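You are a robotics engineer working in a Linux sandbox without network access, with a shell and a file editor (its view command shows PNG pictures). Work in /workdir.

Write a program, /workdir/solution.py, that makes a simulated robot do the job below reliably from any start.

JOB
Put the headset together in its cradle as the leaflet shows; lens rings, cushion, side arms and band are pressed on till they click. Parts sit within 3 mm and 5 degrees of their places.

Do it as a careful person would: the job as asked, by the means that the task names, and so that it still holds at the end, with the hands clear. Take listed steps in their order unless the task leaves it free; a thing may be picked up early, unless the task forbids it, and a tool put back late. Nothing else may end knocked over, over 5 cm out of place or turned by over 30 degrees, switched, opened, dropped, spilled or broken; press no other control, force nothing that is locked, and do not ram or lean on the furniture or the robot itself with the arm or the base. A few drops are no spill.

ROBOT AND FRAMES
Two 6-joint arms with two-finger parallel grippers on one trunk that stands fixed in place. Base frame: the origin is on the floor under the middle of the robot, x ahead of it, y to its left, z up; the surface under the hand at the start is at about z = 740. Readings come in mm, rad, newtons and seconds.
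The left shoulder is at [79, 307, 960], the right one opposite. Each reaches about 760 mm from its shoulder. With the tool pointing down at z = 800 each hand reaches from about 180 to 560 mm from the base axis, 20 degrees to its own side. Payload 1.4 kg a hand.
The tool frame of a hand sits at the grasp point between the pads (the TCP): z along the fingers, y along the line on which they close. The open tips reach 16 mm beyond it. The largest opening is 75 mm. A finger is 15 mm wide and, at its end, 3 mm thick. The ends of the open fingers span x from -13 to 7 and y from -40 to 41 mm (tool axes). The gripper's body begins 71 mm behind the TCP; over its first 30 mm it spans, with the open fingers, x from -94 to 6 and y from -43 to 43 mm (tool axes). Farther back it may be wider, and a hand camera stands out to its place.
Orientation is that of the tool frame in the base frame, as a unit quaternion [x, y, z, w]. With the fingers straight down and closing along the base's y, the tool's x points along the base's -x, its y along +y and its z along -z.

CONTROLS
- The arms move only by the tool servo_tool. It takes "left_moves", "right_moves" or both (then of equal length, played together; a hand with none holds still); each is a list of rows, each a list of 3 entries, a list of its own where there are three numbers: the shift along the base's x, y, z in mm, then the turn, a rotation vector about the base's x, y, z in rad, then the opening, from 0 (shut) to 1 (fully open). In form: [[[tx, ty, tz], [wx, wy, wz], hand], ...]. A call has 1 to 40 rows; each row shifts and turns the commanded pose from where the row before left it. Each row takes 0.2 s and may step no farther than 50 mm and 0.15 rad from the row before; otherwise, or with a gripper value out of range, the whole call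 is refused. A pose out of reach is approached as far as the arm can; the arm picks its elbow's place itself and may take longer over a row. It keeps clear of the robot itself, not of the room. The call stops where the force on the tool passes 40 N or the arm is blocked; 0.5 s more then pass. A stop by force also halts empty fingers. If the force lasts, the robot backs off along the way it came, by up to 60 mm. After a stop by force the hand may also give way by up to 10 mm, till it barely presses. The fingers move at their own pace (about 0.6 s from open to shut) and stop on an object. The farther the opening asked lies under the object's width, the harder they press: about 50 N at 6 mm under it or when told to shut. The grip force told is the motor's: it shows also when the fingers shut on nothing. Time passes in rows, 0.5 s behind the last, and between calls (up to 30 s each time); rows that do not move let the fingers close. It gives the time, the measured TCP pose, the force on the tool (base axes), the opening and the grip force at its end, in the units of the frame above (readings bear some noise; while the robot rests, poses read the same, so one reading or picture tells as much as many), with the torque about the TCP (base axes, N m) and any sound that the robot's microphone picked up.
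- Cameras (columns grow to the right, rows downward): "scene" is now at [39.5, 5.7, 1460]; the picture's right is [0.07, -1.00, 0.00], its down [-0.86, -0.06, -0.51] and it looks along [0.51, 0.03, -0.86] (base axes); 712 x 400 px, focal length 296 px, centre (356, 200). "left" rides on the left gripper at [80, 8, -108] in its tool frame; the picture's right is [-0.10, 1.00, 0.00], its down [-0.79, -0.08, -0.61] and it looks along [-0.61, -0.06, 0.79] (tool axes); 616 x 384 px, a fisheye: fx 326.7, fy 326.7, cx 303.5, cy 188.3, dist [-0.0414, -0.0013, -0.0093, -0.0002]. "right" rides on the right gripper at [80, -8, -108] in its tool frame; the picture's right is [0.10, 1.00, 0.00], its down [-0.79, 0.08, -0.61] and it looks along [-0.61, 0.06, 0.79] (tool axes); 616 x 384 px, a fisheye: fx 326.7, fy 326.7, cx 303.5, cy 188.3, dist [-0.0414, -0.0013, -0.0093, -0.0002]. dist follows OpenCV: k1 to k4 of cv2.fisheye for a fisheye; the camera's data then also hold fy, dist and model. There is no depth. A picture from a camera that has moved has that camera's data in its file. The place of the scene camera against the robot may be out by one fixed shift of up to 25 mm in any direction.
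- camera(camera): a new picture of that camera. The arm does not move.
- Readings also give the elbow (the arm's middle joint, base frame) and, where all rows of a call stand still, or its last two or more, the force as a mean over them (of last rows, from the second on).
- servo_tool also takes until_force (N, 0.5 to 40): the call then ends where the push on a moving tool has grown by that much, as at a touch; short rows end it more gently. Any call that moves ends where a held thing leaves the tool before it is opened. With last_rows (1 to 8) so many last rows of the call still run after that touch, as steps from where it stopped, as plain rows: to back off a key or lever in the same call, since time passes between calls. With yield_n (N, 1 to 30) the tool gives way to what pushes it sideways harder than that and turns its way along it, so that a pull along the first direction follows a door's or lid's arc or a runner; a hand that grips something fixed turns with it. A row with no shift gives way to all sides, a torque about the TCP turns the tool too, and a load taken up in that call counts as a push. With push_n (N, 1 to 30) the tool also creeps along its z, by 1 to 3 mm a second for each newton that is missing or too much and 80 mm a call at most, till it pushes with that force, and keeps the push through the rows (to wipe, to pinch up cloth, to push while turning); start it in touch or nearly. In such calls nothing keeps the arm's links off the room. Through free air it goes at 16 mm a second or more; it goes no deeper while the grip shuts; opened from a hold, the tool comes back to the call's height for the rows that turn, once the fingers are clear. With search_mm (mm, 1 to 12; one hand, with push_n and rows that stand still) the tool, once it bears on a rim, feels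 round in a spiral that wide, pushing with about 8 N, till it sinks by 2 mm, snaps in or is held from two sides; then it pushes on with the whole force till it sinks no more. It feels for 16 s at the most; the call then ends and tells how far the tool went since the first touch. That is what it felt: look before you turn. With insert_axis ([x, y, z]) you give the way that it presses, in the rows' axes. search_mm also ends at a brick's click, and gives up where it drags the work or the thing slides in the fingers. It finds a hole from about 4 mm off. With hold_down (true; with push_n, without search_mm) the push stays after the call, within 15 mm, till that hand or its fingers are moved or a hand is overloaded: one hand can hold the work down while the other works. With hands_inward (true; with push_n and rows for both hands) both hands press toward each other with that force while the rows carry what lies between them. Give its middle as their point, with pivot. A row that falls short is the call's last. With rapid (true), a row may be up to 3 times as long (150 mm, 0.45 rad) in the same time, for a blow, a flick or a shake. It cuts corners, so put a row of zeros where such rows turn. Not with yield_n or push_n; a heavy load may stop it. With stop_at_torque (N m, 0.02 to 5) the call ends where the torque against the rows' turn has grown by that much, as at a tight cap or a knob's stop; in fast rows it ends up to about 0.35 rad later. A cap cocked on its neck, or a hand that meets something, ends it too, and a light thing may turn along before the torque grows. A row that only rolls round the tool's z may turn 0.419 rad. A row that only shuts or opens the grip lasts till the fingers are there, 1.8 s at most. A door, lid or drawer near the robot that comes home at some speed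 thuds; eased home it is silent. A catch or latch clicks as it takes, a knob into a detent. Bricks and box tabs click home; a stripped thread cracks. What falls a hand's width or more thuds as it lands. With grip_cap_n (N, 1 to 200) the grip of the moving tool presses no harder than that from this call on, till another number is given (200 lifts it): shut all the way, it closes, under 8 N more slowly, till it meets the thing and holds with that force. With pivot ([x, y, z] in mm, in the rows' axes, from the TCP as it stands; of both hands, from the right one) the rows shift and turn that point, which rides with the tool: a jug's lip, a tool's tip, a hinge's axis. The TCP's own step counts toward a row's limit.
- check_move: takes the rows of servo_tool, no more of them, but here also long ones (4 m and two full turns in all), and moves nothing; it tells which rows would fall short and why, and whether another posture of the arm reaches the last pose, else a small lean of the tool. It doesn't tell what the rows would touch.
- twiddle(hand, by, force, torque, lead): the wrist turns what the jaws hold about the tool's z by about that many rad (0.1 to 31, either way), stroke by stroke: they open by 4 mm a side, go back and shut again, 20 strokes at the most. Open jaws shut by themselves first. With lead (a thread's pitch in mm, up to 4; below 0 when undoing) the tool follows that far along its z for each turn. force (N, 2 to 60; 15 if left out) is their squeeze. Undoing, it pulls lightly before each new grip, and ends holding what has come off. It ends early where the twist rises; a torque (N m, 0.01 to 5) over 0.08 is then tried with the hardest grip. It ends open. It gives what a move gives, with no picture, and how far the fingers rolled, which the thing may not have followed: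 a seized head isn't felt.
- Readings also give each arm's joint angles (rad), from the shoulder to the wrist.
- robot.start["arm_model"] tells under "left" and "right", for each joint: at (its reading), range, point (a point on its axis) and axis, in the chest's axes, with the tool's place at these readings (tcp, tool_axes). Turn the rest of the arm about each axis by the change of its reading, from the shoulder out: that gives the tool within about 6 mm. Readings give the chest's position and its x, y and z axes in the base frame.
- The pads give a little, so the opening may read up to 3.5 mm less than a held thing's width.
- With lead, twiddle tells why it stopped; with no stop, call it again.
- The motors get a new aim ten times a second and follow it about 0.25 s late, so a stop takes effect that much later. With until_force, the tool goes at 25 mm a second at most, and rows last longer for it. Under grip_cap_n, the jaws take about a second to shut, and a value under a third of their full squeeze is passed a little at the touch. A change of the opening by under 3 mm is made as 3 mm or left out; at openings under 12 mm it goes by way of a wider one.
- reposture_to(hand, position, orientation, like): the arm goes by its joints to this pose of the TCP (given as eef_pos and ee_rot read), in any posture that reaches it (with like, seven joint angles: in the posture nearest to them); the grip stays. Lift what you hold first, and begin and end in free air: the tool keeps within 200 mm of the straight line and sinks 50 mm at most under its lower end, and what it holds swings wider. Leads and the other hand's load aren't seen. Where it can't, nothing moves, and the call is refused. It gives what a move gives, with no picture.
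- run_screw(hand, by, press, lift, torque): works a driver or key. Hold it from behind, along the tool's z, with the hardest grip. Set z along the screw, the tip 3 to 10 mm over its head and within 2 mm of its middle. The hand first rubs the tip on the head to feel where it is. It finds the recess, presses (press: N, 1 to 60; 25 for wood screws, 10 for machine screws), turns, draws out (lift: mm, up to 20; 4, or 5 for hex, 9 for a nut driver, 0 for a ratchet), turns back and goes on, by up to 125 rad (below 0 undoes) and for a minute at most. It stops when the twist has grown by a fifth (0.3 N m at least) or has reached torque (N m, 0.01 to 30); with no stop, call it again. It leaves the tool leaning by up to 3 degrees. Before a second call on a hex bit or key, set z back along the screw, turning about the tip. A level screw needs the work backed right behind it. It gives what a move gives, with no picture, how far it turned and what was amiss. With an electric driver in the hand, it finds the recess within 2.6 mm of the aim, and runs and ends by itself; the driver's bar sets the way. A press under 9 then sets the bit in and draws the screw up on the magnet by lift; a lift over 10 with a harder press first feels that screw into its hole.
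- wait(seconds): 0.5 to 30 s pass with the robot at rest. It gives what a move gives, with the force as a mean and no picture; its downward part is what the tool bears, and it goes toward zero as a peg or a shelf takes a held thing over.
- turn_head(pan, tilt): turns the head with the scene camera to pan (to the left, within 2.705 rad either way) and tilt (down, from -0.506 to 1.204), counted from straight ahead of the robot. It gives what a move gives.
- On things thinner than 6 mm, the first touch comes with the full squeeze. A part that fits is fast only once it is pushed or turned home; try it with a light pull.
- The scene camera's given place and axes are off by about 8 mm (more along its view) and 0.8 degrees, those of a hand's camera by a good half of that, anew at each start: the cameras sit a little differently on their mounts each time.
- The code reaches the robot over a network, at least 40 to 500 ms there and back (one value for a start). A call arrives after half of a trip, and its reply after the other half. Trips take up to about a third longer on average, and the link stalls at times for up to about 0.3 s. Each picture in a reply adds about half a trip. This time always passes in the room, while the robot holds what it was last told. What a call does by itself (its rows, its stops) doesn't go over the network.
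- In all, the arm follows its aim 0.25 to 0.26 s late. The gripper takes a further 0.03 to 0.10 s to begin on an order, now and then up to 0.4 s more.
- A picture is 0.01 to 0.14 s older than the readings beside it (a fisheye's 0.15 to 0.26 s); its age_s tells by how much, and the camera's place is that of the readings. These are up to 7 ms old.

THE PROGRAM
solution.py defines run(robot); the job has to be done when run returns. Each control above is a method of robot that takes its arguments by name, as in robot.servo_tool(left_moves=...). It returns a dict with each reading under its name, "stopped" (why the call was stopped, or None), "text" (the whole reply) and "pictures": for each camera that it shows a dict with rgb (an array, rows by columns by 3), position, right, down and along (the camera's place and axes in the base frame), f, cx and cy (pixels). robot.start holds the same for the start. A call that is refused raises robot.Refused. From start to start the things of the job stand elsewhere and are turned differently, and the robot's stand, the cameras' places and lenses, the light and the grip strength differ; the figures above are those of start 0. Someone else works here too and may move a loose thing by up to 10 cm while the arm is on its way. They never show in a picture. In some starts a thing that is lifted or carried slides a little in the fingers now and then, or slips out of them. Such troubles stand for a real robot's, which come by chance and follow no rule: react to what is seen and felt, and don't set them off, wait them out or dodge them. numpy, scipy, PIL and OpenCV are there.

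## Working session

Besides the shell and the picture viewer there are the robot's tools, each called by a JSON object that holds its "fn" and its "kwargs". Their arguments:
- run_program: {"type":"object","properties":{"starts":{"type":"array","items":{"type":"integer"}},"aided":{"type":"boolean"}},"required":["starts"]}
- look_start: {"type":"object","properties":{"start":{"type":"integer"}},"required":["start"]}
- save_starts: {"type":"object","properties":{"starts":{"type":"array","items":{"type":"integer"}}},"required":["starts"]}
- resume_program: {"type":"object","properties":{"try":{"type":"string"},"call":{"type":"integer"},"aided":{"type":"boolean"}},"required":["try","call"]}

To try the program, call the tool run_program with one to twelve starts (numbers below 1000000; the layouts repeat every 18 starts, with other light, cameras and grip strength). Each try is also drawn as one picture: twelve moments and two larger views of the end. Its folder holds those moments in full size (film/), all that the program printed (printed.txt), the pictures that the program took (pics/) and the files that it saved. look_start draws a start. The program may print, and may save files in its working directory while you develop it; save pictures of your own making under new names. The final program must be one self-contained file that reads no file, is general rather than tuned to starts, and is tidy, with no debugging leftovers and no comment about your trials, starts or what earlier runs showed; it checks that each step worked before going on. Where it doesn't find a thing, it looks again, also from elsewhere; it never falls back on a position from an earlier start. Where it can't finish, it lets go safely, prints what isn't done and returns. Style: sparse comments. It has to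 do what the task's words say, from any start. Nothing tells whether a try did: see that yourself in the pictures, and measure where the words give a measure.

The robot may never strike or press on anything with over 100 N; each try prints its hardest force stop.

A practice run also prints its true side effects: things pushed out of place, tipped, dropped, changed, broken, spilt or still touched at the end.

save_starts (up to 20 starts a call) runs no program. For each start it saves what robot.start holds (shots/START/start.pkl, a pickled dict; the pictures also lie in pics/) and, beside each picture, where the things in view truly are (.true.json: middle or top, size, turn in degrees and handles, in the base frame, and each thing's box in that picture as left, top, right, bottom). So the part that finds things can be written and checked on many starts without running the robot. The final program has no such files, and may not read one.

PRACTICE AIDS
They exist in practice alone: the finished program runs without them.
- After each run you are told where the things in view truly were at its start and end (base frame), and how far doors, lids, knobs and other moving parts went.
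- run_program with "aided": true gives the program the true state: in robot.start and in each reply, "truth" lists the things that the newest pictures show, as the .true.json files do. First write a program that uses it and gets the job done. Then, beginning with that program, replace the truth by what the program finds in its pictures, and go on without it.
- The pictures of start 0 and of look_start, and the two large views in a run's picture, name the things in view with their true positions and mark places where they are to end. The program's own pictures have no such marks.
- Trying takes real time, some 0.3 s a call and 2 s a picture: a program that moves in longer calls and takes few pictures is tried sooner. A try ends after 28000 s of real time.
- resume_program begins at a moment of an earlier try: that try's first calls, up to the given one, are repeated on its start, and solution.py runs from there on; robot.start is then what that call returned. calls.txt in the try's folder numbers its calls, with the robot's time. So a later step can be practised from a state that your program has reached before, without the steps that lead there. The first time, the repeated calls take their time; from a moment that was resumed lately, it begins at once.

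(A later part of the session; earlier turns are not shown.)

View /workdir/pics/s.png

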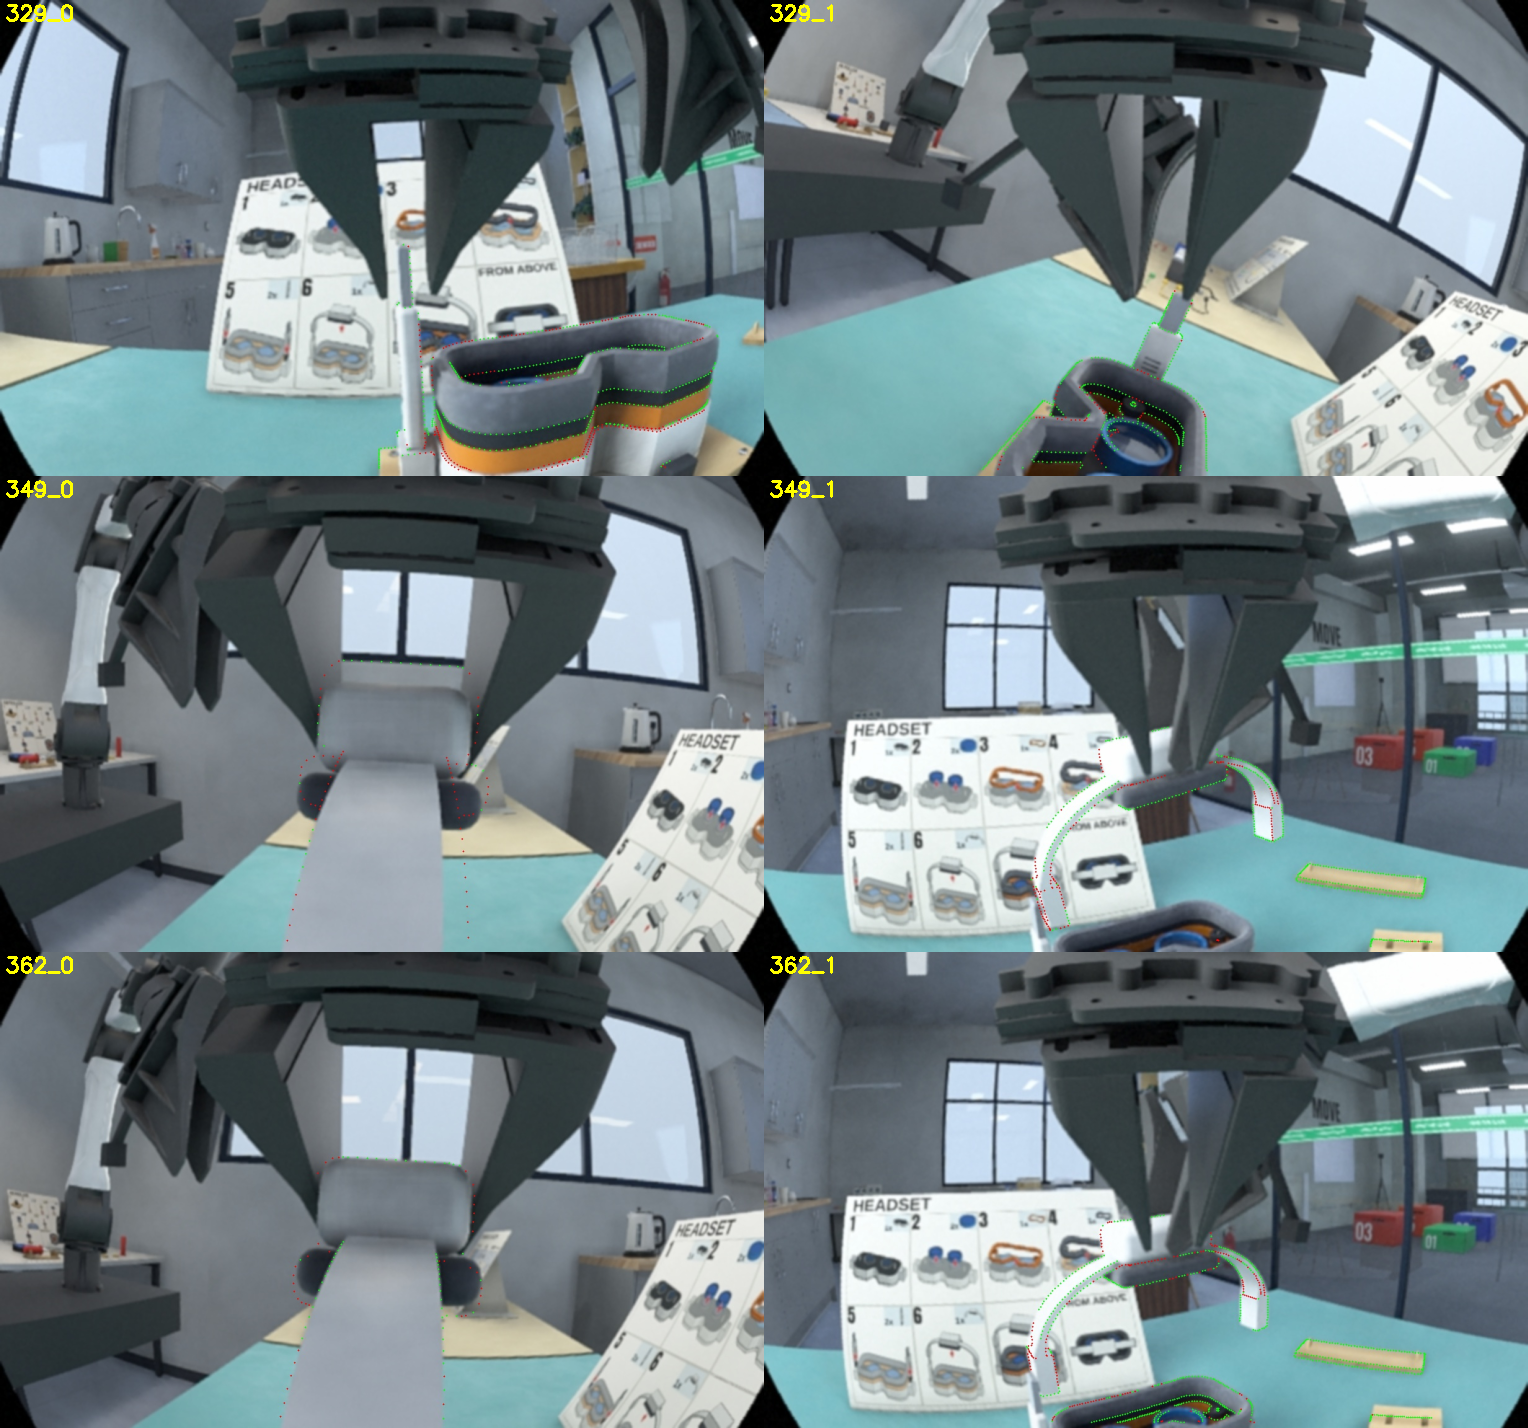

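```bash
cd /workdir; ls; wc -l src/*; cat build.py; cat solution.py; cat dev/runner.py; cat src/a_base.py src/b_shapes.py
```

```text
build.py
dev
nt
nv
pics
runs
shots
solution.py
src
start0
      0 src/__pycache__
    120 src/a_base.py
    225 src/b_shapes.py
    289 src/c_vision.py
    269 src/d_arm.py
    106 src/e_plan.py
    380 src/f_job.py
   1389 total
import sys
parts=['a_base','b_shapes','c_vision','d_arm','e_plan','f_job']
def source():
    out=''
    for p in parts:
        s=open(f'/workdir/src/{p}.py').read()
        out+='\n'+s.split('#CUT\n')[1] if '#CUT' in s else s
    return out
if __name__=='__main__': open('/workdir/dev/sol.py','w').write(source())
import sys; sys.path.insert(0,'/workdir/dev')
import runner
def run(robot): runner.main(robot)
import os,sys,pickle,time,traceback,io
os.environ.setdefault('OMP_NUM_THREADS','1')
import numpy as np,cv2
import sol
from sol import *
np.set_printoptions(precision=1,suppress=True,linewidth=220,legacy='1.25')
class Rec:
    def __init__(s,robot,n0=0): s.robot=robot; s.start=robot.start; s.Refused=robot.Refused; s.log=[]; s.n=n0; s.truth=None; s.f=open('calls.pkl','wb'); pickle.dump(robot.start,s.f)
    def __getattr__(s,name):
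        def call(**kw):
            s.n+=1
            r=getattr(s.robot,name)(**kw); pickle.dump((name,kw,r),s.f); s.f.flush()
            if r.get('truth'): s.truth=r['truth']
            return r
        return call
KINDS={k:v for k,v in vars(sol).items() if isinstance(v,Kind)}
class P(pickle.Pickler):
    def persistent_id(s,o):
        if isinstance(o,Rec): return 'robot'
        for k,v in KINDS.items():
            if o is v: return k
            if o is v.mesh: return k+'.mesh'
def load(path,robot):
    class U(pickle.Unpickler):
        def persistent_load(s,i): return robot if i=='robot' else KINDS[i[:-5]].mesh if i.endswith('.mesh') else KINDS[i]
    return U(open(path,'rb')).load()
STATE=dict(rec=None,log=None,t0=time.time(),quiet=True)
def note(*a):
    line=f"[{STATE['rec'].n}] "+' '.join(f'{x:.2f}' if isinstance(x,float) else str(x) for x in a)
    print(line,file=STATE['log'],flush=True)
def overlay(p,outlines,s=2):
    im=cv2.resize((255*(np.clip(p.image,0,255)/255.)**0.8).astype(np.uint8),None,fx=s,fy=s,interpolation=cv2.INTER_CUBIC)
    for o in outlines:
        if o.picture is p and len(o.points):
            uv=p.project(apply(o.body.pose,o.points)); off,w=o.measure(uv,2)
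            for u,ok in zip(uv,(np.abs(off)<1)&(w>0.25)): cv2.circle(im,tuple(((u+.5)*s-.5).round().astype(int)),1,(0,255,0) if ok else (255,0,0),-1)
    return im if p.k is None else im[::-1,::-1]
def seen(self,pictures,outlines):
    os.makedirs('ov',exist_ok=True)
    for i,p in enumerate(pictures): cv2.imwrite(f"ov/{STATE['rec'].n:03d}_{i}.jpg",np.ascontiguousarray(overlay(p,outlines)[...,::-1]))
def checkpoint(self,tag):
    os.makedirs('ck',exist_ok=True); P(open(f"ck/{STATE['rec'].n:03d}.pkl",'wb')).dump(self); note('== checkpoint',tag,f"{time.time()-STATE['t0']:.0f}s real, {time.process_time():.0f}s cpu")
sol.note=note; Job.seen=seen; Job.checkpoint=checkpoint
def main(robot,resume=None,then=None):
    rec=STATE['rec']=Rec(robot,int(resume[-7:-4]) if resume else 0); STATE['log']=open('notes.txt','w')
    try:
        if resume: then(load(resume,rec))
        else: sol.run(rec)
    except Exception:
        note(traceback.format_exc()); print(traceback.format_exc()[-600:])
    note('end',f"{time.time()-STATE['t0']:.0f}s real, {time.process_time():.0f}s cpu")
"""Puts the headset together in its cradle: lens rings, spacer, cushion, side arms, band."""
import cv2
import numpy as np
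from scipy.linalg import block_diag
from scipy.spatial.transform import Rotation

TABLE = 740.0
UP = np.array([0, 0, 1.])
DEG = np.pi / 180


class Trouble(Exception):
    pass


def note(*args):
    pass


# ---------------------------------------------------------------- poses

def unit(v):
    return v / np.maximum(np.linalg.norm(v, axis=-1, keepdims=True), 1e-12)


def norm(v):
    return np.linalg.norm(v, axis=-1)


def shift(x, y=None, z=None):
    p = np.asarray(x, float) if y is None else np.stack(np.broadcast_arrays(x, y, z), -1)
    T = np.zeros(p.shape[:-1] + (4, 4)) + np.eye(4)
    T[..., :3, 3] = p
    return T


def turn(axis, angle):
    i, j = {'x': (1, 2), 'y': (2, 0), 'z': (0, 1)}[axis]
    T = np.zeros(np.shape(angle) + (4, 4)) + np.eye(4)
    T[..., i, i] = T[..., j, j] = np.cos(angle)
    T[..., j, i] = np.sin(angle)
    T[..., i, j] = -np.sin(angle)
    return T


def pose(position, rotation):
    T = shift(position)
    T[..., :3, :3] = rotation.as_matrix()
    return T


def inv(T):
    return np.linalg.inv(T)


def apply(T, points):
    return points @ np.swapaxes(T[..., :3, :3], -1, -2) + (T[:3, 3] if T.ndim == 2 else T[..., None, :3, 3])


def gap(A, B):
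    """The shift and the turn, in base axes, that take pose A to pose B."""
    R = B[..., :3, :3] @ np.swapaxes(A[..., :3, :3], -1, -2)
    return np.concatenate([B[..., :3, 3] - A[..., :3, 3], Rotation.from_matrix(R).as_rotvec()], -1)


def nudge(T, e):
    out = shift(T[..., :3, 3] + e[..., :3])
    out[..., :3, :3] = Rotation.from_rotvec(e[..., 3:]).as_matrix() @ T[..., :3, :3]
    return out


def turned(covariance, T):
    R = block_diag(T[:3, :3], T[:3, :3])
    return R @ covariance @ R.T


def spread(mm, degrees, T=np.eye(4)):
    """Covariance of a pose, from its deviations along and about the axes of T."""
    return turned(np.diag(np.r_[np.broadcast_to(mm, 3), np.broadcast_to(degrees, 3) * DEG] ** 2), T)


# ---------------------------------------------------------------- kinematics

UPPER, FORE, KINK, JUT, DROP = 264.0, 252.2, 0.2402, 20.0, 73.8
TOOL = turn('y', np.pi) @ shift(44.4, 0, 166.5)
LOW = np.array([-1.7, -1.536, KINK, -1.536, -1.536, -2.059])
HIGH = np.array([1.7, 2.059, 3.05, 1.536, 1.536, 2.059])


def links(q):
    """Frames of the six joints and the tool, from the shoulder; q is signed alike for both arms."""
    frames = [turn('z', q[..., 0])]
    for reach, axis, angle in [(shift(JUT, 0, 0), 'y', q[..., 1]), (shift(0, 0, UPPER), 'y', q[..., 2] - KINK),
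                               (shift(0, 0, FORE), 'y', q[..., 3] + KINK - np.pi),
                               (shift(0, 0, -DROP), 'x', q[..., 4]), (np.eye(4), 'z', q[..., 5])]:
        frames.append(frames[-1] @ reach @ turn(axis, angle))
    return frames + [frames[-1] @ TOOL]


def joints(T):
    """Inverse of links; out of reach, the elbow angle comes out under its limit."""
    W = T @ inv(TOOL)
    az = np.arctan2(W[..., 1, 3], W[..., 0, 3])
    W = turn('z', -az) @ W
    pitch = np.arctan2(W[..., 0, 2], W[..., 2, 2])
    x, z = W[..., 0, 3] + DROP * np.sin(pitch) - JUT, W[..., 2, 3] + DROP * np.cos(pitch)
    c = (x * x + z * z - UPPER ** 2 - FORE ** 2) / (2 * UPPER * FORE)
    bend = np.arccos(np.clip(c, -1, 1))
    lift = np.arctan2(x, z) - np.arctan2(FORE * np.sin(bend), UPPER + FORE * np.cos(bend))
    return np.stack([az, lift, bend + KINK - np.maximum(c - 1, 0), np.pi + pitch - lift - bend - KINK,
                     -np.arcsin(np.clip(W[..., 1, 2], -1, 1)), np.arctan2(W[..., 1, 0], W[..., 1, 1])], -1)


def jacobian(q):
    frames = links(q)
    columns = []
    for F, k in zip(frames, (2, 1, 1, 1, 0, 2)):
        axis = F[..., :3, k]
        columns.append(np.concatenate([np.cross(axis, frames[-1][..., :3, 3] - F[..., :3, 3]), axis], -1))
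    return np.stack(columns, -1)
from a_base import *
#CUT

# ---------------------------------------------------------------- shapes

# Each paint: its typical colour and the broad tone it belongs to.
TONES = ['table', 'white', 'dark', 'wood', 'orange', 'blue', 'other']
PAINTS = dict(table=((100, 160, 160), 'table'), white=((205, 208, 220), 'white'), face=((55, 55, 62), 'dark'),
              barrel=((80, 84, 98), 'dark'), lens=((35, 60, 105), 'other'), wood=((185, 155, 110), 'wood'),
              black=((28, 28, 33), 'dark'), orange=((205, 115, 45), 'orange'), blue=((30, 100, 175), 'blue'),
              foam=((85, 88, 100), 'dark'), grey=((110, 115, 125), 'other'), steel=((90, 95, 100), 'other'),
              paper=((210, 210, 212), 'white'))
PAINT_RGB = np.array([rgb for rgb, _ in PAINTS.values()], float)
PAINT_TONE = np.array([TONES.index(tone) for _, tone in PAINTS.values()])


def loft(loops, paint, tube=False):
    """A solid through counter-clockwise loops. Several paints go to the bands in turn, then to the two caps."""
    V = np.array(loops, float)
    m, n = V.shape[:2]
    V = V.reshape(-1, 3)
    bands = m if tube else m - 1
    paints = paint.split() if ' ' in paint else [paint] * (bands + 2)
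    faces = []
    for i in range(bands):
        for j in range(n):
            a, b, c, d = i * n + j, i * n + (j + 1) % n, (i + 1) % m * n + (j + 1) % n, (i + 1) % m * n + j
            faces += [(a, b, c, paints[i]), (a, c, d, paints[i])]
    if not tube:
        V = np.vstack([V, V[:n].mean(0), V[-n:].mean(0)])
        for j in range(n):
            faces += [(m * n, (j + 1) % n, j, paints[-2]),
                      (m * n + 1, (m - 1) * n + j, (m - 1) * n + (j + 1) % n, paints[-1])]
    return V, np.array([f[:3] for f in faces]), np.array([list(PAINTS).index(f[3]) for f in faces])


def level(loop, z, middle=(0, 0)):
    return np.c_[loop + middle, np.full(len(loop), z)]


def oblong(a, b, r=0., n=3):
    corners = np.array([(1, -1), (1, 1), (-1, 1), (-1, -1)])
    if not r:
        return corners * [a, b]
    t = (np.arange(-1, 3)[:, None] + np.linspace(0, 1, n)) * np.pi / 2
    return (corners[:, None] * [a - r, b - r] + r * np.stack([np.cos(t), np.sin(t)], -1)).reshape(-1, 2)


def grow(loop, d):
    e = unit(np.roll(loop, -1, 0) - loop)
    n = np.c_[e[:, 1], -e[:, 0]]
    m = np.roll(n, 1, 0)
    return loop + d * (n + m) / (1 + (n * m).sum(1))[:, None]


def brick(a, b, z0, z1, paint, middle=(0, 0)):
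    return loft([level(oblong(a, b), z, middle) for z in (z0, z1)], paint)


def lathe(profile, paint, middle=(0, 0), tube=False, n=32):
    t = np.arange(n) * 2 * np.pi / n
    return loft([level(r * np.c_[np.cos(t), np.sin(t)], z, middle) for r, z in profile], paint, tube)


def pillow(a, b, z0, z1, r, paint):
    t = np.radians([-90, -60, -30, 0, 0, 30, 60, 90])
    heights = np.repeat([z0 + r, z1 - r], 4) + r * np.sin(t)
    return loft([level(oblong(a - r + c, b - r + c, c + 0.01, 4), z) for c, z in zip(r * np.cos(t), heights)], paint)


def goggle(a, b, r, mouth, apex, depth):
    return np.vstack([oblong(a, b, r, 7), [(-mouth, -b), (-apex, -depth), (apex, -depth), (mouth, -b)]])


RIM = goggle(81, 45, 27.9, 23, 4.75, 22.1)
FACE, LENS, PIN, SOCKET, PLUG, TONGUE = 54.0, (32.0, 10.0), 66.0, 94.1, 24.6, 94.8


def rim(profile, paint):
    return loft([level(grow(RIM, d), z) for d, z in profile], paint, True)


def eyelets(h, paint):
    return [lathe([(8, 0), (8, h), (2.9, h), (2.9, 0)], f'{paint} {paint} black {paint}', (x, 0), True, 16)
            for x in (-PIN, PIN)]


def visor_solids():
    face = goggle(80, 43.9, 26.9, 23.5, 5.5, 20.9)
    solids = [loft([level(grow(face, 2.53), 16.5), level(grow(face, 2.53), FACE), level(face, FACE + 0.05)],
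                   'white white white face')]
    for s in (-1, 1):
        outer, hole, at = oblong(8, 14.05), oblong(4, 10), (s * SOCKET, 0)
        solids += [lathe([(19.5, FACE), (19.5, 61.6), (17.9, 63.2), (16, 63.2)], 'face barrel barrel face lens',
                         (s * LENS[0], LENS[1])),
                   lathe([(2.4, FACE), (2.4, 72), (1, 75)], 'steel', (s * PIN, 0), n=8),
                   loft([level(outer, 22.1, at), level(outer, 54.3, at), level(hole, 54.3, at), level(hole, 25, at)],
                        'white white steel white steel'),
                   brick(3, 11, 22.1, 51, 'white', (s * 84, 0))]
    return solids


def side_arm_solids():
    body, tongue = oblong(4.4, 12.07, 2.7), oblong(2.36, 7.07)
    end = grow(body, -1.2)
    return [brick(3.5, 9, 0, PLUG, 'black'),
            loft([level(end, PLUG), level(body, PLUG + 1.5), level(body, TONGUE - 1.5), level(end, TONGUE)], 'white'),
            loft([level(tongue, TONGUE), level(tongue, 121), level(grow(tongue, -0.7), 123)], 'grey')]


def band_solids():
    t = np.linspace(0, np.pi, 25)
    arch = np.c_[94.4 * np.sign(np.cos(t)) * np.abs(np.cos(t)) ** 1.036, 32.4 + 56.3 * np.abs(np.sin(t)) ** 1.036]
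    arch = np.vstack([[94.4, 27], arch, [-94.4, 27]])
    along = unit(np.gradient(arch, axis=0))
    strap = [[(x + a * dz, b, z - a * dx) for a, b in oblong(2.1, 11.2)] for (x, z), (dx, dz) in zip(arch, along)]
    return [loft(strap, 'white'), pillow(36.3, 21.3, 82.65, 108.5, 7.1, 'white'),
            pillow(39.6, 23.45, 69.3, 81.9, 4.35, 'foam')] + \
        [brick(6.6, 11.06, 0, 30, 'white', (x, 0)) for x in (-94.4, 94.4)]


def moved(solid, T):
    V, F, paints = solid
    return apply(T, V), F if np.linalg.det(T) > 0 else F[:, ::-1], paints


# Sections of a finger: z, back edge, inner face, outer face.
FINGER = np.array([(-62.5, -87, 14.4, 24.1), (-49.2, -64.6, 3.8, 23.5), (-11.3, -27.8, 0.65, 7.6), (15.3, -5.6, 0, 2.8)])
MIRROR = np.diag([1., -1, 1, 1])


def hand_solids(width, sign):
    finger = loft([[(6.6, inner, z), (6.6, outer, z), (back, inner + 2.5, z), (back, inner, z)]
                   for z, back, inner, outer in FINGER], 'face')
    finger = moved(finger, shift(0, width / 2, 0))
    return [finger, moved(finger, MIRROR), brick(9, 30, -72, -63, 'face', (-1.4, sign * (width / 2 - 5))),
            brick(45, 45, -150, -66, 'face', (-48, 0))]


class Mesh:
    """Triangles, with points spaced along all edges that can show in a picture."""

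    def __init__(self, solids, step=2.5):
        offsets = np.cumsum([0] + [len(V) for V, _, _ in solids])
        self.V = np.vstack([V for V, _, _ in solids])
        self.F = np.vstack([F + k for (_, F, _), k in zip(solids, offsets)])
        self.paint = np.concatenate([paints for _, _, paints in solids])
        self.first = np.cumsum([0] + [len(F) for _, F, _ in solids])
        corners = self.V[self.F]
        self.N = unit(np.cross(corners[:, 1] - corners[:, 0], corners[:, 2] - corners[:, 0]))
        side = {(a, b): i for i, f in enumerate(self.F.tolist()) for a, b in zip(f, f[1:] + f[:1])}
        a, b, i, j = np.array([(a, b, i, side[b, a]) for (a, b), i in side.items() if a < b]).T
        bend, seam = (self.N[i] * self.N[j]).sum(1), self.paint[i] != self.paint[j]
        count = np.maximum(1, np.rint(norm(self.V[a] - self.V[b]) / step)).astype(int) * ((bend < 0.9995) | seam)
        t = np.concatenate([(np.arange(n) + 0.5) / n for n in count if n])[:, None]
        a, b, self.left, self.right, self.sharp = (np.repeat(x, count) for x in (a, b, i, j, (bend < 0.5) | seam))
        self.P, self.D = self.V[a] * (1 - t) + self.V[b] * t, unit(self.V[b] - self.V[a])
        self.middle = (self.V.min(0) + self.V.max(0)) / 2


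def box(a, b, z0, z1, r=0., middle=(0, 0), T=np.eye(4)):
    return T @ shift(*middle, (z0 + z1) / 2), (a, b, (z1 - z0) / 2, r)


class Kind:
    """A sort of thing: its look, the boxes that hold it, its chief tone and in how many turns it looks the same."""

    def __init__(self, name, solids, boxes, tone, turns, step=2.5):
        self.name, self.solids, self.boxes, self.tone, self.turns = name, solids, boxes, tone, turns
        self.mesh = Mesh(solids, step)
        self.alike = turn('z', np.arange(turns) * 2 * np.pi / turns)


LEAN = shift(0, -96.5, 0) @ turn('x', -0.49)
VISOR = Kind('visor', visor_solids(),
             [box(83, 47, 0, FACE, 29), box(102, 14, 0, FACE)] + [box(2.5, 2.5, FACE, 75, 2.5, (x, 0)) for x in (-PIN, PIN)],
             'white', 1)
CRADLE = Kind('cradle', [brick(114.9, 69.8, 0.3, 11.7, 'wood')] +
              [brick(10.4, 5.7, 11.7, 31, 'face', (x, y)) for x in (-40, 40) for y in (-53.7, 53.7)],
              [box(115, 70, 0, 12), box(51, 60, 0, 31)], 'wood', 1)
FULL_CRADLE = Kind('cradle', CRADLE.solids + VISOR.solids, [], 'wood', 1)
RING = Kind('lens ring', [lathe([(23.4, 0), (23.4, 14.2), (20, 14.2), (20, 0)], 'blue blue lens blue', tube=True, n=40)],
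            [box(23.5, 23.5, 0, 15, 23.5)], 'blue', 24)
SPACER = Kind('spacer', [rim([(0, 0), (0, 11.8), (-7.1, 11.8), (-7.1, 0)], 'orange')] + eyelets(11.2, 'orange'),
              [box(81, 45, 0, 12, 28)], 'orange', 1)
CUSHION = Kind('cushion', [rim([(0.1, 0), (0.1, 7.7), (-7.3, 7.7), (-7.3, 0)], 'black'),
                           rim([(0.1, 7.7), (0.6, 10), (0.6, 23.7), (-3.95, 27.8), (-4.15, 27.8), (-8.7, 23.7),
                                (-8.7, 10), (-7.3, 7.7)], 'foam')] + eyelets(7.3, 'black'),
               [box(82, 46, 0, 28, 28)], 'dark', 1)
SIDE_ARM = Kind('side arm', side_arm_solids(), [box(4.5, 12, 0, 123)], 'white', 2)
BAND = Kind('band', band_solids(),
            [box(40, 24, 69, 109), box(68, 11, 68, 88)] + [box(17, 11, 0, 73, 0, (x, 0)) for x in (-84, 84)], 'white', 2)
BLOCK = Kind('slotted block', [brick(45, 30, 0, 24, 'wood')], [box(45, 30, 0, 24)], 'wood', 2)
SLOTS = [shift(x, 0, 6) for x in (-22.5, 22.5)]
FULL_BLOCK = Kind('slotted block', BLOCK.solids + [moved(s, T) for T in SLOTS for s in SIDE_ARM.solids], [], 'wood', 2)
REST = Kind('band rest', [brick(108, 30, 0, 8, 'wood')], [box(108, 30, 0, 22)], 'wood', 2, 5)
LEAFLET = Kind('leaflet', [moved(brick(210, 1, 0, 300, 'paper'), LEAN)],
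               [box(215, 20, -10, 305, 0, (0, 15), LEAN), box(215, 80, 0, 20, 0, (0, 15))], 'white', 1, 8)


class Body:
    """Something with a pose, which may ride on another body."""

    def __init__(self, kind, local, parent=None):
        self.kind, self.mesh, self.local, self.parent = kind, kind and kind.mesh, local, parent

    @property
    def pose(self):
        return self.local if self.parent is None else self.parent.pose @ self.local

    @pose.setter
    def pose(self, T):
        self.local = T if self.parent is None else inv(self.parent.pose) @ T

    @property
    def middle(self):
        return apply(self.pose, self.mesh.middle)

    def ride(self, parent):
        T = self.pose
        self.parent = parent
        self.pose = T

    def chain(self):
        return [self] + (self.parent.chain() if self.parent else [])wc: src/__pycache__: Is a directory
```

```bash
cd /workdir; cat src/c_vision.py
```

```text
from b_shapes import *
#CUT

# ---------------------------------------------------------------- vision

# Mean and deviation of each tone in log red/green, log blue/green and log brightness against the table.
TONE_MEAN = np.array([(-0.44, 0, -0.1), (-0.06, -0.01, 0.15), (-0.09, 0.06, -0.95), (0.11, -0.29, -0.05),
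                      (0.42, -0.58, -0.05), (-0.72, 0.37, -0.15)], np.float32)
TONE_SD = np.array([(0.08, 0.04, 0.25), (0.06, 0.04, 0.22), (0.06, 0.045, 0.4), (0.055, 0.05, 0.3),
                    (0.13, 0.17, 0.35), (0.2, 0.1, 0.35)], np.float32)


class Picture:
    def __init__(self, data, eye):
        self.eye, self.f, self.k = eye, data['f'], data.get('dist')
        self.c = np.array([data['cx'], data['cy']])
        self.size = np.array(data['rgb'].shape[1::-1])
        self.image = cv2.GaussianBlur(data['rgb'].astype(np.float32), (0, 0), 0.7)
        self.tone_maps = None

    def radius(self, t):
        k, s = self.k, t * t
        return t * (1 + s * (k[0] + s * (k[1] + s * (k[2] + s * k[3]))))

    def project(self, points):
        P = apply(inv(self.eye.pose), points)
        if self.k is None:
            return self.c + self.f * P[..., :2] / np.maximum(P[..., 2:], 1e-3)
        r = np.maximum(norm(P[..., :2]), 1e-9)[..., None]
        return self.c + self.f * self.radius(np.minimum(np.arctan2(r, P[..., 2:]), 1.35)) * P[..., :2] / r

    def slopes(self, points):
        """Where points show, and how that changes as they move along x, y and z."""
        uv = self.project(points)
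        return uv, np.stack([self.project(points + 0.1 * e) - uv for e in np.eye(3)], -1) * 10

    def rays(self, uv):
        m = (uv - self.c) / self.f
        r = np.maximum(norm(m), 1e-9)[..., None]
        angles = np.linspace(0, 1.35, 400)
        t = np.arctan(r) if self.k is None else np.interp(r, self.radius(angles), angles)
        return np.concatenate([np.sin(t) * m / r, np.cos(t)], -1) @ self.eye.pose[:3, :3].T

    def inside(self, uv, border=4):
        return (uv > border).all(-1) & (uv < self.size - 1 - border).all(-1)

    def pixel(self, uv):
        uv = np.clip(np.rint(uv).astype(int), 0, self.size - 1)
        return uv[..., 1], uv[..., 0]

    def features(self):
        log = np.log(self.image + 12)
        x = np.stack([log[..., 0] - log[..., 1], log[..., 2] - log[..., 1], log.max(-1)], -1)
        teal = (x[..., 0] < -0.2) & (np.abs(x[..., 1]) < 0.15)
        x[..., 1:] -= np.median(x[teal], 0)[1:] if teal.mean() > 0.03 else (0, 5.1)
        return x

    def tones(self):
        """For each tone, how well each pixel agrees with it; nil at the picture's border."""
        if self.tone_maps is None:
            z = (self.features()[None] - TONE_MEAN[:, None, None]) / TONE_SD[:, None, None]
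            self.tone_maps = 1 / (1 + ((z * z).sum(-1) / 8) ** 3)
            self.tone_maps[:, [0, -1]] = self.tone_maps[:, :, [0, -1]] = 0
        return self.tone_maps


def cast(origin, rays, bodies):
    """For each ray: the distance to the first body that it meets, that body's index, and the face."""
    depth, owner, face = np.full(len(rays), np.inf), np.full(len(rays), -1), np.zeros(len(rays), int)
    rays = rays.astype(np.float32)
    for k, body in enumerate(bodies):
        mesh = body.mesh
        corners = (apply(body.pose, mesh.V) - origin)[mesh.F]
        planes = np.cross(np.roll(corners, -1, 1), np.roll(corners, -2, 1))
        det = (corners[:, 0] * planes[:, 0]).sum(1)
        planes, towards = planes.astype(np.float32), unit(corners)
        for a, b in zip(mesh.first, mesh.first[1:]):
            axis = unit(towards[a:b].sum((0, 1)))
            cone = (towards[a:b] @ axis).min()
            near = np.flatnonzero(rays @ axis >= (cone - 1e-5 if cone > 0 else -1))
            if len(near):
                front = a + np.flatnonzero(det[a:b] < 0)
                u, v, w = (rays[near] @ planes[front, i].T for i in range(3))
                r, c = np.nonzero((u <= 0) & (v <= 0) & (w <= 0))
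                d = det[front[c]] / np.minimum(u[r, c] + v[r, c] + w[r, c], -1e-9)
                order = np.argsort(-d)
                order = order[d[order] < depth[near[r[order]]]]
                hit = near[r[order]]
                depth[hit], owner[hit], face[hit] = d[order], k, front[c[order]]
    return depth, owner, face


class Outline:
    """Points on the edges of a body that a picture should show, each with the change of colour across it."""

    def __init__(self, picture, body, scene):
        self.picture, self.body = picture, body
        mesh, T, origin = body.mesh, body.pose, picture.eye.pose[:3, 3]
        sight = apply(inv(T), origin) - mesh.P
        left, right = ((mesh.N[side] * sight).sum(1) > 0 for side in (mesh.left, mesh.right))
        index = np.flatnonzero((left != right) | (left & mesh.sharp))
        P = apply(T, mesh.P[index])
        uv = picture.project(P)
        along, distance = picture.project(P + mesh.D[index] @ T[:3, :3].T) - uv, norm(P - origin)
        keep = picture.inside(uv) & (norm(along) * distance > 0.3 * picture.f)
        keep &= (P - origin) @ picture.eye.pose[:3, 2] > np.maximum(20, 0.6 * distance * (picture.k is not None))
        index, uv, distance, along = index[keep], uv[keep], distance[keep], unit(along[keep])
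        across = np.c_[-along[:, 1], along[:, 0]]
        rays = picture.rays(uv + np.array([-0.3, 0.3, -1.6, 1.6])[:, None, None] * across)
        depth, owner, face = (x.reshape(4, -1) for x in cast(origin, rays.reshape(-1, 3), scene))
        colour = np.zeros(depth.shape + (3,)) + PAINT_RGB[0]
        for k in np.unique(owner[owner >= 0]):
            other, faces = scene[k], face[owner == k]
            light = 0.75 + 0.25 * other.mesh.N[faces] @ other.pose[2, :3]
            colour[owner == k] = PAINT_RGB[other.mesh.paint[faces]] * light[:, None]
        step = colour[1] - colour[0]
        seen = (depth[:2].max(0) > distance - 0.6) & (depth[:2].min(0) > distance * (1 - 4 / picture.f) - 1.5)
        own = owner[:2] == scene.index(body)
        seen &= own.any(0) & (norm(step) > 14)
        seen &= norm(colour[3] - colour[2] - step) < 0.5 * norm(step)
        self.points, self.across, self.step = mesh.P[index[seen]], across[seen], step[seen]
        self.open = (owner[:2] < 0).any(0)[seen]
        self.outward = (own[0] * 1. - own[1])[seen]
        self.density = np.minimum(1, picture.f / distance[seen])

    def only(self, keep):
        for name in ('points', 'across', 'step', 'open', 'outward', 'density'):
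            setattr(self, name, getattr(self, name)[keep])
        return self

    def measure(self, uv, reach):
        """How far across each point the picture's edge lies, and how clear it is."""
        t = np.arange(-reach - 1, reach + 1.01, 0.5)
        along = np.c_[self.across[:, 1], -self.across[:, 0]]
        lines = [(uv[:, None] + t[:, None] * self.across[:, None] + k * along[:, None]).astype(np.float32)
                 for k in (-1, 0, 1)]
        profile = sum(cv2.remap(self.picture.image, line, None, cv2.INTER_CUBIC, borderMode=cv2.BORDER_REPLICATE)
                      for line in lines) / 3
        change, t = profile[:, 2:] - profile[:, :-2], t[1:-1]
        g = np.einsum('ntc,nc->nt', change, unit(self.step))
        g = np.where(self.open[:, None], np.maximum(g, 0.5 * norm(change)), g)
        peak = (g[:, 1:-1] >= g[:, :-2]) & (g[:, 1:-1] > g[:, 2:])
        merit = peak * np.minimum(g[:, 1:-1], 0.3 * norm(self.step)[:, None]) * np.exp(-(t[1:-1] / reach) ** 2)
        j = merit.argmax(1) + 1
        a, b, c = (g[np.arange(len(j)), j + k] for k in (-1, 0, 1))
        offset = t[j] + 0.25 * (a - c) / np.minimum(a - 2 * b + c, -1e-6)
        return np.clip(offset, -reach, reach), np.clip((b - 2) / 10, 0, 1) * (merit.max(1) > 0)

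    def levers(self, bodies):
        """Where the points show, and how they move across their edges with the pose of each of these bodies."""
        P = apply(self.body.pose, self.points)
        uv, slopes = self.picture.slopes(P)
        a = np.einsum('ni,nij->nj', self.across, slopes)
        seen, seeing = self.body.chain(), self.picture.eye.chain()
        return uv, np.hstack([((b in seen) - (b in seeing)) * np.c_[a, np.cross(P - b.pose[:3, 3], a)] for b in bodies])


def support(outlines):
    """The share of the edge points that the pictures bear out, and their number."""
    found = []
    for o in outlines:
        if len(o.points):
            offset, weight = o.measure(o.picture.project(apply(o.body.pose, o.points)), 2)
            found += list((np.abs(offset) < 1) * np.minimum(1, 2 * weight))
    return (np.mean(found) if found else 0.), len(found)


def jiggle(outlines, body, covariance, start):
    """Tries poses of one body all over its range of doubt, and keeps the one whose edges match best."""
    outlines = [o for o in outlines if len(o.points)]
    rng, root, best = np.random.default_rng(0), np.linalg.cholesky(covariance), np.zeros(6)
    for blur, scale in ((4, 1.3), (2.5, 0.5), (1.5, 0.2)):
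        tries = np.vstack([best, best + scale * rng.normal(size=(900, 6))])
        body.pose = start
        moves = nudge(start, tries @ root.T) @ inv(start)
        merit = -0.002 * (tries ** 2).sum(1)
        for o in outlines:
            k = slice(None, None, len(o.points) // 150 + 1)
            P = apply(o.body.pose, o.points[k])
            pixel = o.picture.pixel(o.picture.project(apply(moves if body in o.body.chain() else inv(moves), P)))
            image = cv2.GaussianBlur(o.picture.image, (0, 0), blur)
            change = sum(np.gradient(image, axis=1 - i)[pixel] * o.across[k, i, None] for i in (0, 1))
            match = (change * o.step[k]).sum(-1) / norm(o.step[k]) ** 2 * 2.5 * blur
            merit += np.clip(match, -0.5, 0.7).mean(1) * len(o.points) / sum(len(x.points) for x in outlines)
        best = tries[merit.argmax()]
    body.pose = nudge(start, root @ best)


class Fit:
    """Moves the bodies in doubt (body: covariance) till the outlines lie on the edges in the pictures."""

    def __init__(self, doubt):
        self.bodies = sorted(doubt, key=lambda b: len(b.chain()))
        self.prior = [Body(None, b.local, b.parent) for b in self.bodies]
        self.belief = block_diag(*[inv(doubt[b]) for b in self.bodies])
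        self.evidence, self.pull = 0 * self.belief, np.zeros(len(self.belief))

    def refine(self, outlines, reaches):
        for reach in reaches:
            self.evidence, self.pull = 0 * self.belief, 0 * self.pull
            for o in outlines:
                if len(o.points):
                    uv, J = o.levers(self.bodies)
                    offset, weight = o.measure(uv, reach)
                    weight = weight * o.density / (1 + (offset / (0.3 * reach)) ** 2) / (0.4 * reach) ** 2
                    # Blur and shade may swell or shrink a whole outline, which says nothing about its pose.
                    swell = weight * o.outward
                    weighted = J.T * weight - np.outer(J.T @ swell, swell) / (swell @ o.outward + 8)
                    self.evidence += weighted @ J
                    self.pull += weighted @ offset
            off = np.concatenate([gap(p.pose, b.pose) for p, b in zip(self.prior, self.bodies)])
            step = np.linalg.solve(self.evidence + self.belief, self.pull - self.belief @ off)
            for b, e in zip(self.bodies, step.reshape(-1, 6)):
                b.pose = nudge(b.pose, e)

    def block(self, matrix, body):
        i = 6 * self.bodies.index(body)
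        return matrix[i:i + 6, i:i + 6]

    def doubt(self, body):
        return self.block(inv(self.evidence / 4 + self.belief), body)

    def lesson(self, body):
        """What the pictures alone say about one body: their weight, and their pull away from its present pose."""
        belief = self.block(self.belief, body)
        weight = inv(self.block(inv(self.evidence + self.belief), body)) - belief
        return weight, belief @ gap(self.prior[self.bodies.index(body)].pose, body.pose)


def pattern(body, origin, number):
    """Points on a body and round it, as seen from a place, with their tones and weights."""
    ahead = unit(body.middle - origin)
    side = unit(np.cross(ahead, [1, 0.1, 0]))
    axes = np.array([side, np.cross(ahead, side), ahead])
    V = (apply(body.pose, body.mesh.V) - origin) @ axes.T
    flat = V[:, :2] / V[:, 2:]
    pitch = np.sqrt(np.ptp(flat, axis=0).prod() / number)
    grid = np.meshgrid(*[np.arange(x.min() - 1.5 * pitch, x.max() + 2 * pitch, pitch) for x in flat.T], [1.])
    rays = unit(np.stack(grid, -1).reshape(-1, 3) @ axes)
    depth, owner, face = cast(origin, rays, [body])
    hit = owner == 0
    total, count = (cv2.blur(np.where(hit, x, 0.).reshape(grid[0].shape), (3, 3)).ravel() for x in (depth, 1))
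    tone = np.where(hit, PAINT_TONE[body.mesh.paint[face]], 0)
    use = (count > 0.01) & (tone != TONES.index('other'))
    tone = tone[use]
    weight = (tone > 0) / np.sqrt(np.bincount(tone)[tone])
    weight = 0.65 * weight / weight.sum() + 0.35 * (tone == 0) / (tone == 0).sum()
    return origin + rays[use] * np.where(hit[use], depth[use], total[use] / count[use])[:, None], tone, weight


def scan(picture, kind, lie, spots):
    """Matches the tones of a thing lying near any of these spots on the table; gives (merit, pose), best first."""
    maps = picture.tones().copy()
    own = TONES.index(kind.tone)
    maps[0] = (1 + maps[0] - maps[own]) / 2

    def match(P, tone, weight, shifts):
        uv, slopes = picture.slopes(P)
        v, u = picture.pixel(uv[..., None, :] + shifts @ np.swapaxes(slopes, -1, -2))
        return weight @ maps[tone[:, None], v, u]

    def square(half, step):
        return np.stack(np.meshgrid(*[np.arange(-half, half + 1, step)] * 2, [0.]), -1).reshape(-1, 3)

    yaws = np.arange(-135, -44, 10) if kind is LEAFLET else np.arange(0, 360 / (kind.turns if lie[2, 2] > 0.9 else 1), 15)
    turns = turn('z', yaws * DEG)
    P, tone, weight = pattern(Body(kind, lie), 3000 * UP, 100)
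    rough, wide, near = [], square(28, 8), square(10, 2.5)
    for spot in spots:
        place = shift(*spot, TABLE)
        points, chief = apply(place @ turns, P), tone == own
        if match(points[::3, chief], tone[chief], np.ones(chief.sum()) / chief.sum(), wide[::3]).max() > 0.2:
            merit = match(points, tone, weight, wide)
            rough += [(m.max(), shift(wide[m.argmax()]) @ place @ T @ lie) for m, T in zip(merit, turns)]
    fine = []
    for _, T in distinct(rough, 20, 0.4)[:12]:
        for a in (-7, 0, 7) if len(turns) > 1 else (0,):
            body = Body(kind, nudge(T, np.r_[0, 0, 0, 0, 0, a * DEG]))
            merit = match(*pattern(body, picture.eye.pose[:3, 3], 500), near)
            fine.append((merit.max(), shift(near[merit.argmax()]) @ body.pose))
    return distinct(fine, 20, 0.4)


def distinct(found, mm, angle):
    kept = []
    for merit, T in sorted(found, key=lambda x: -x[0])[:200]:
        if all(norm(T[:3, 3] - K[:3, 3]) > mm or norm(gap(T, K)[3:]) > angle for _, K in kept):
            kept.append((merit, T))
    return kept
```

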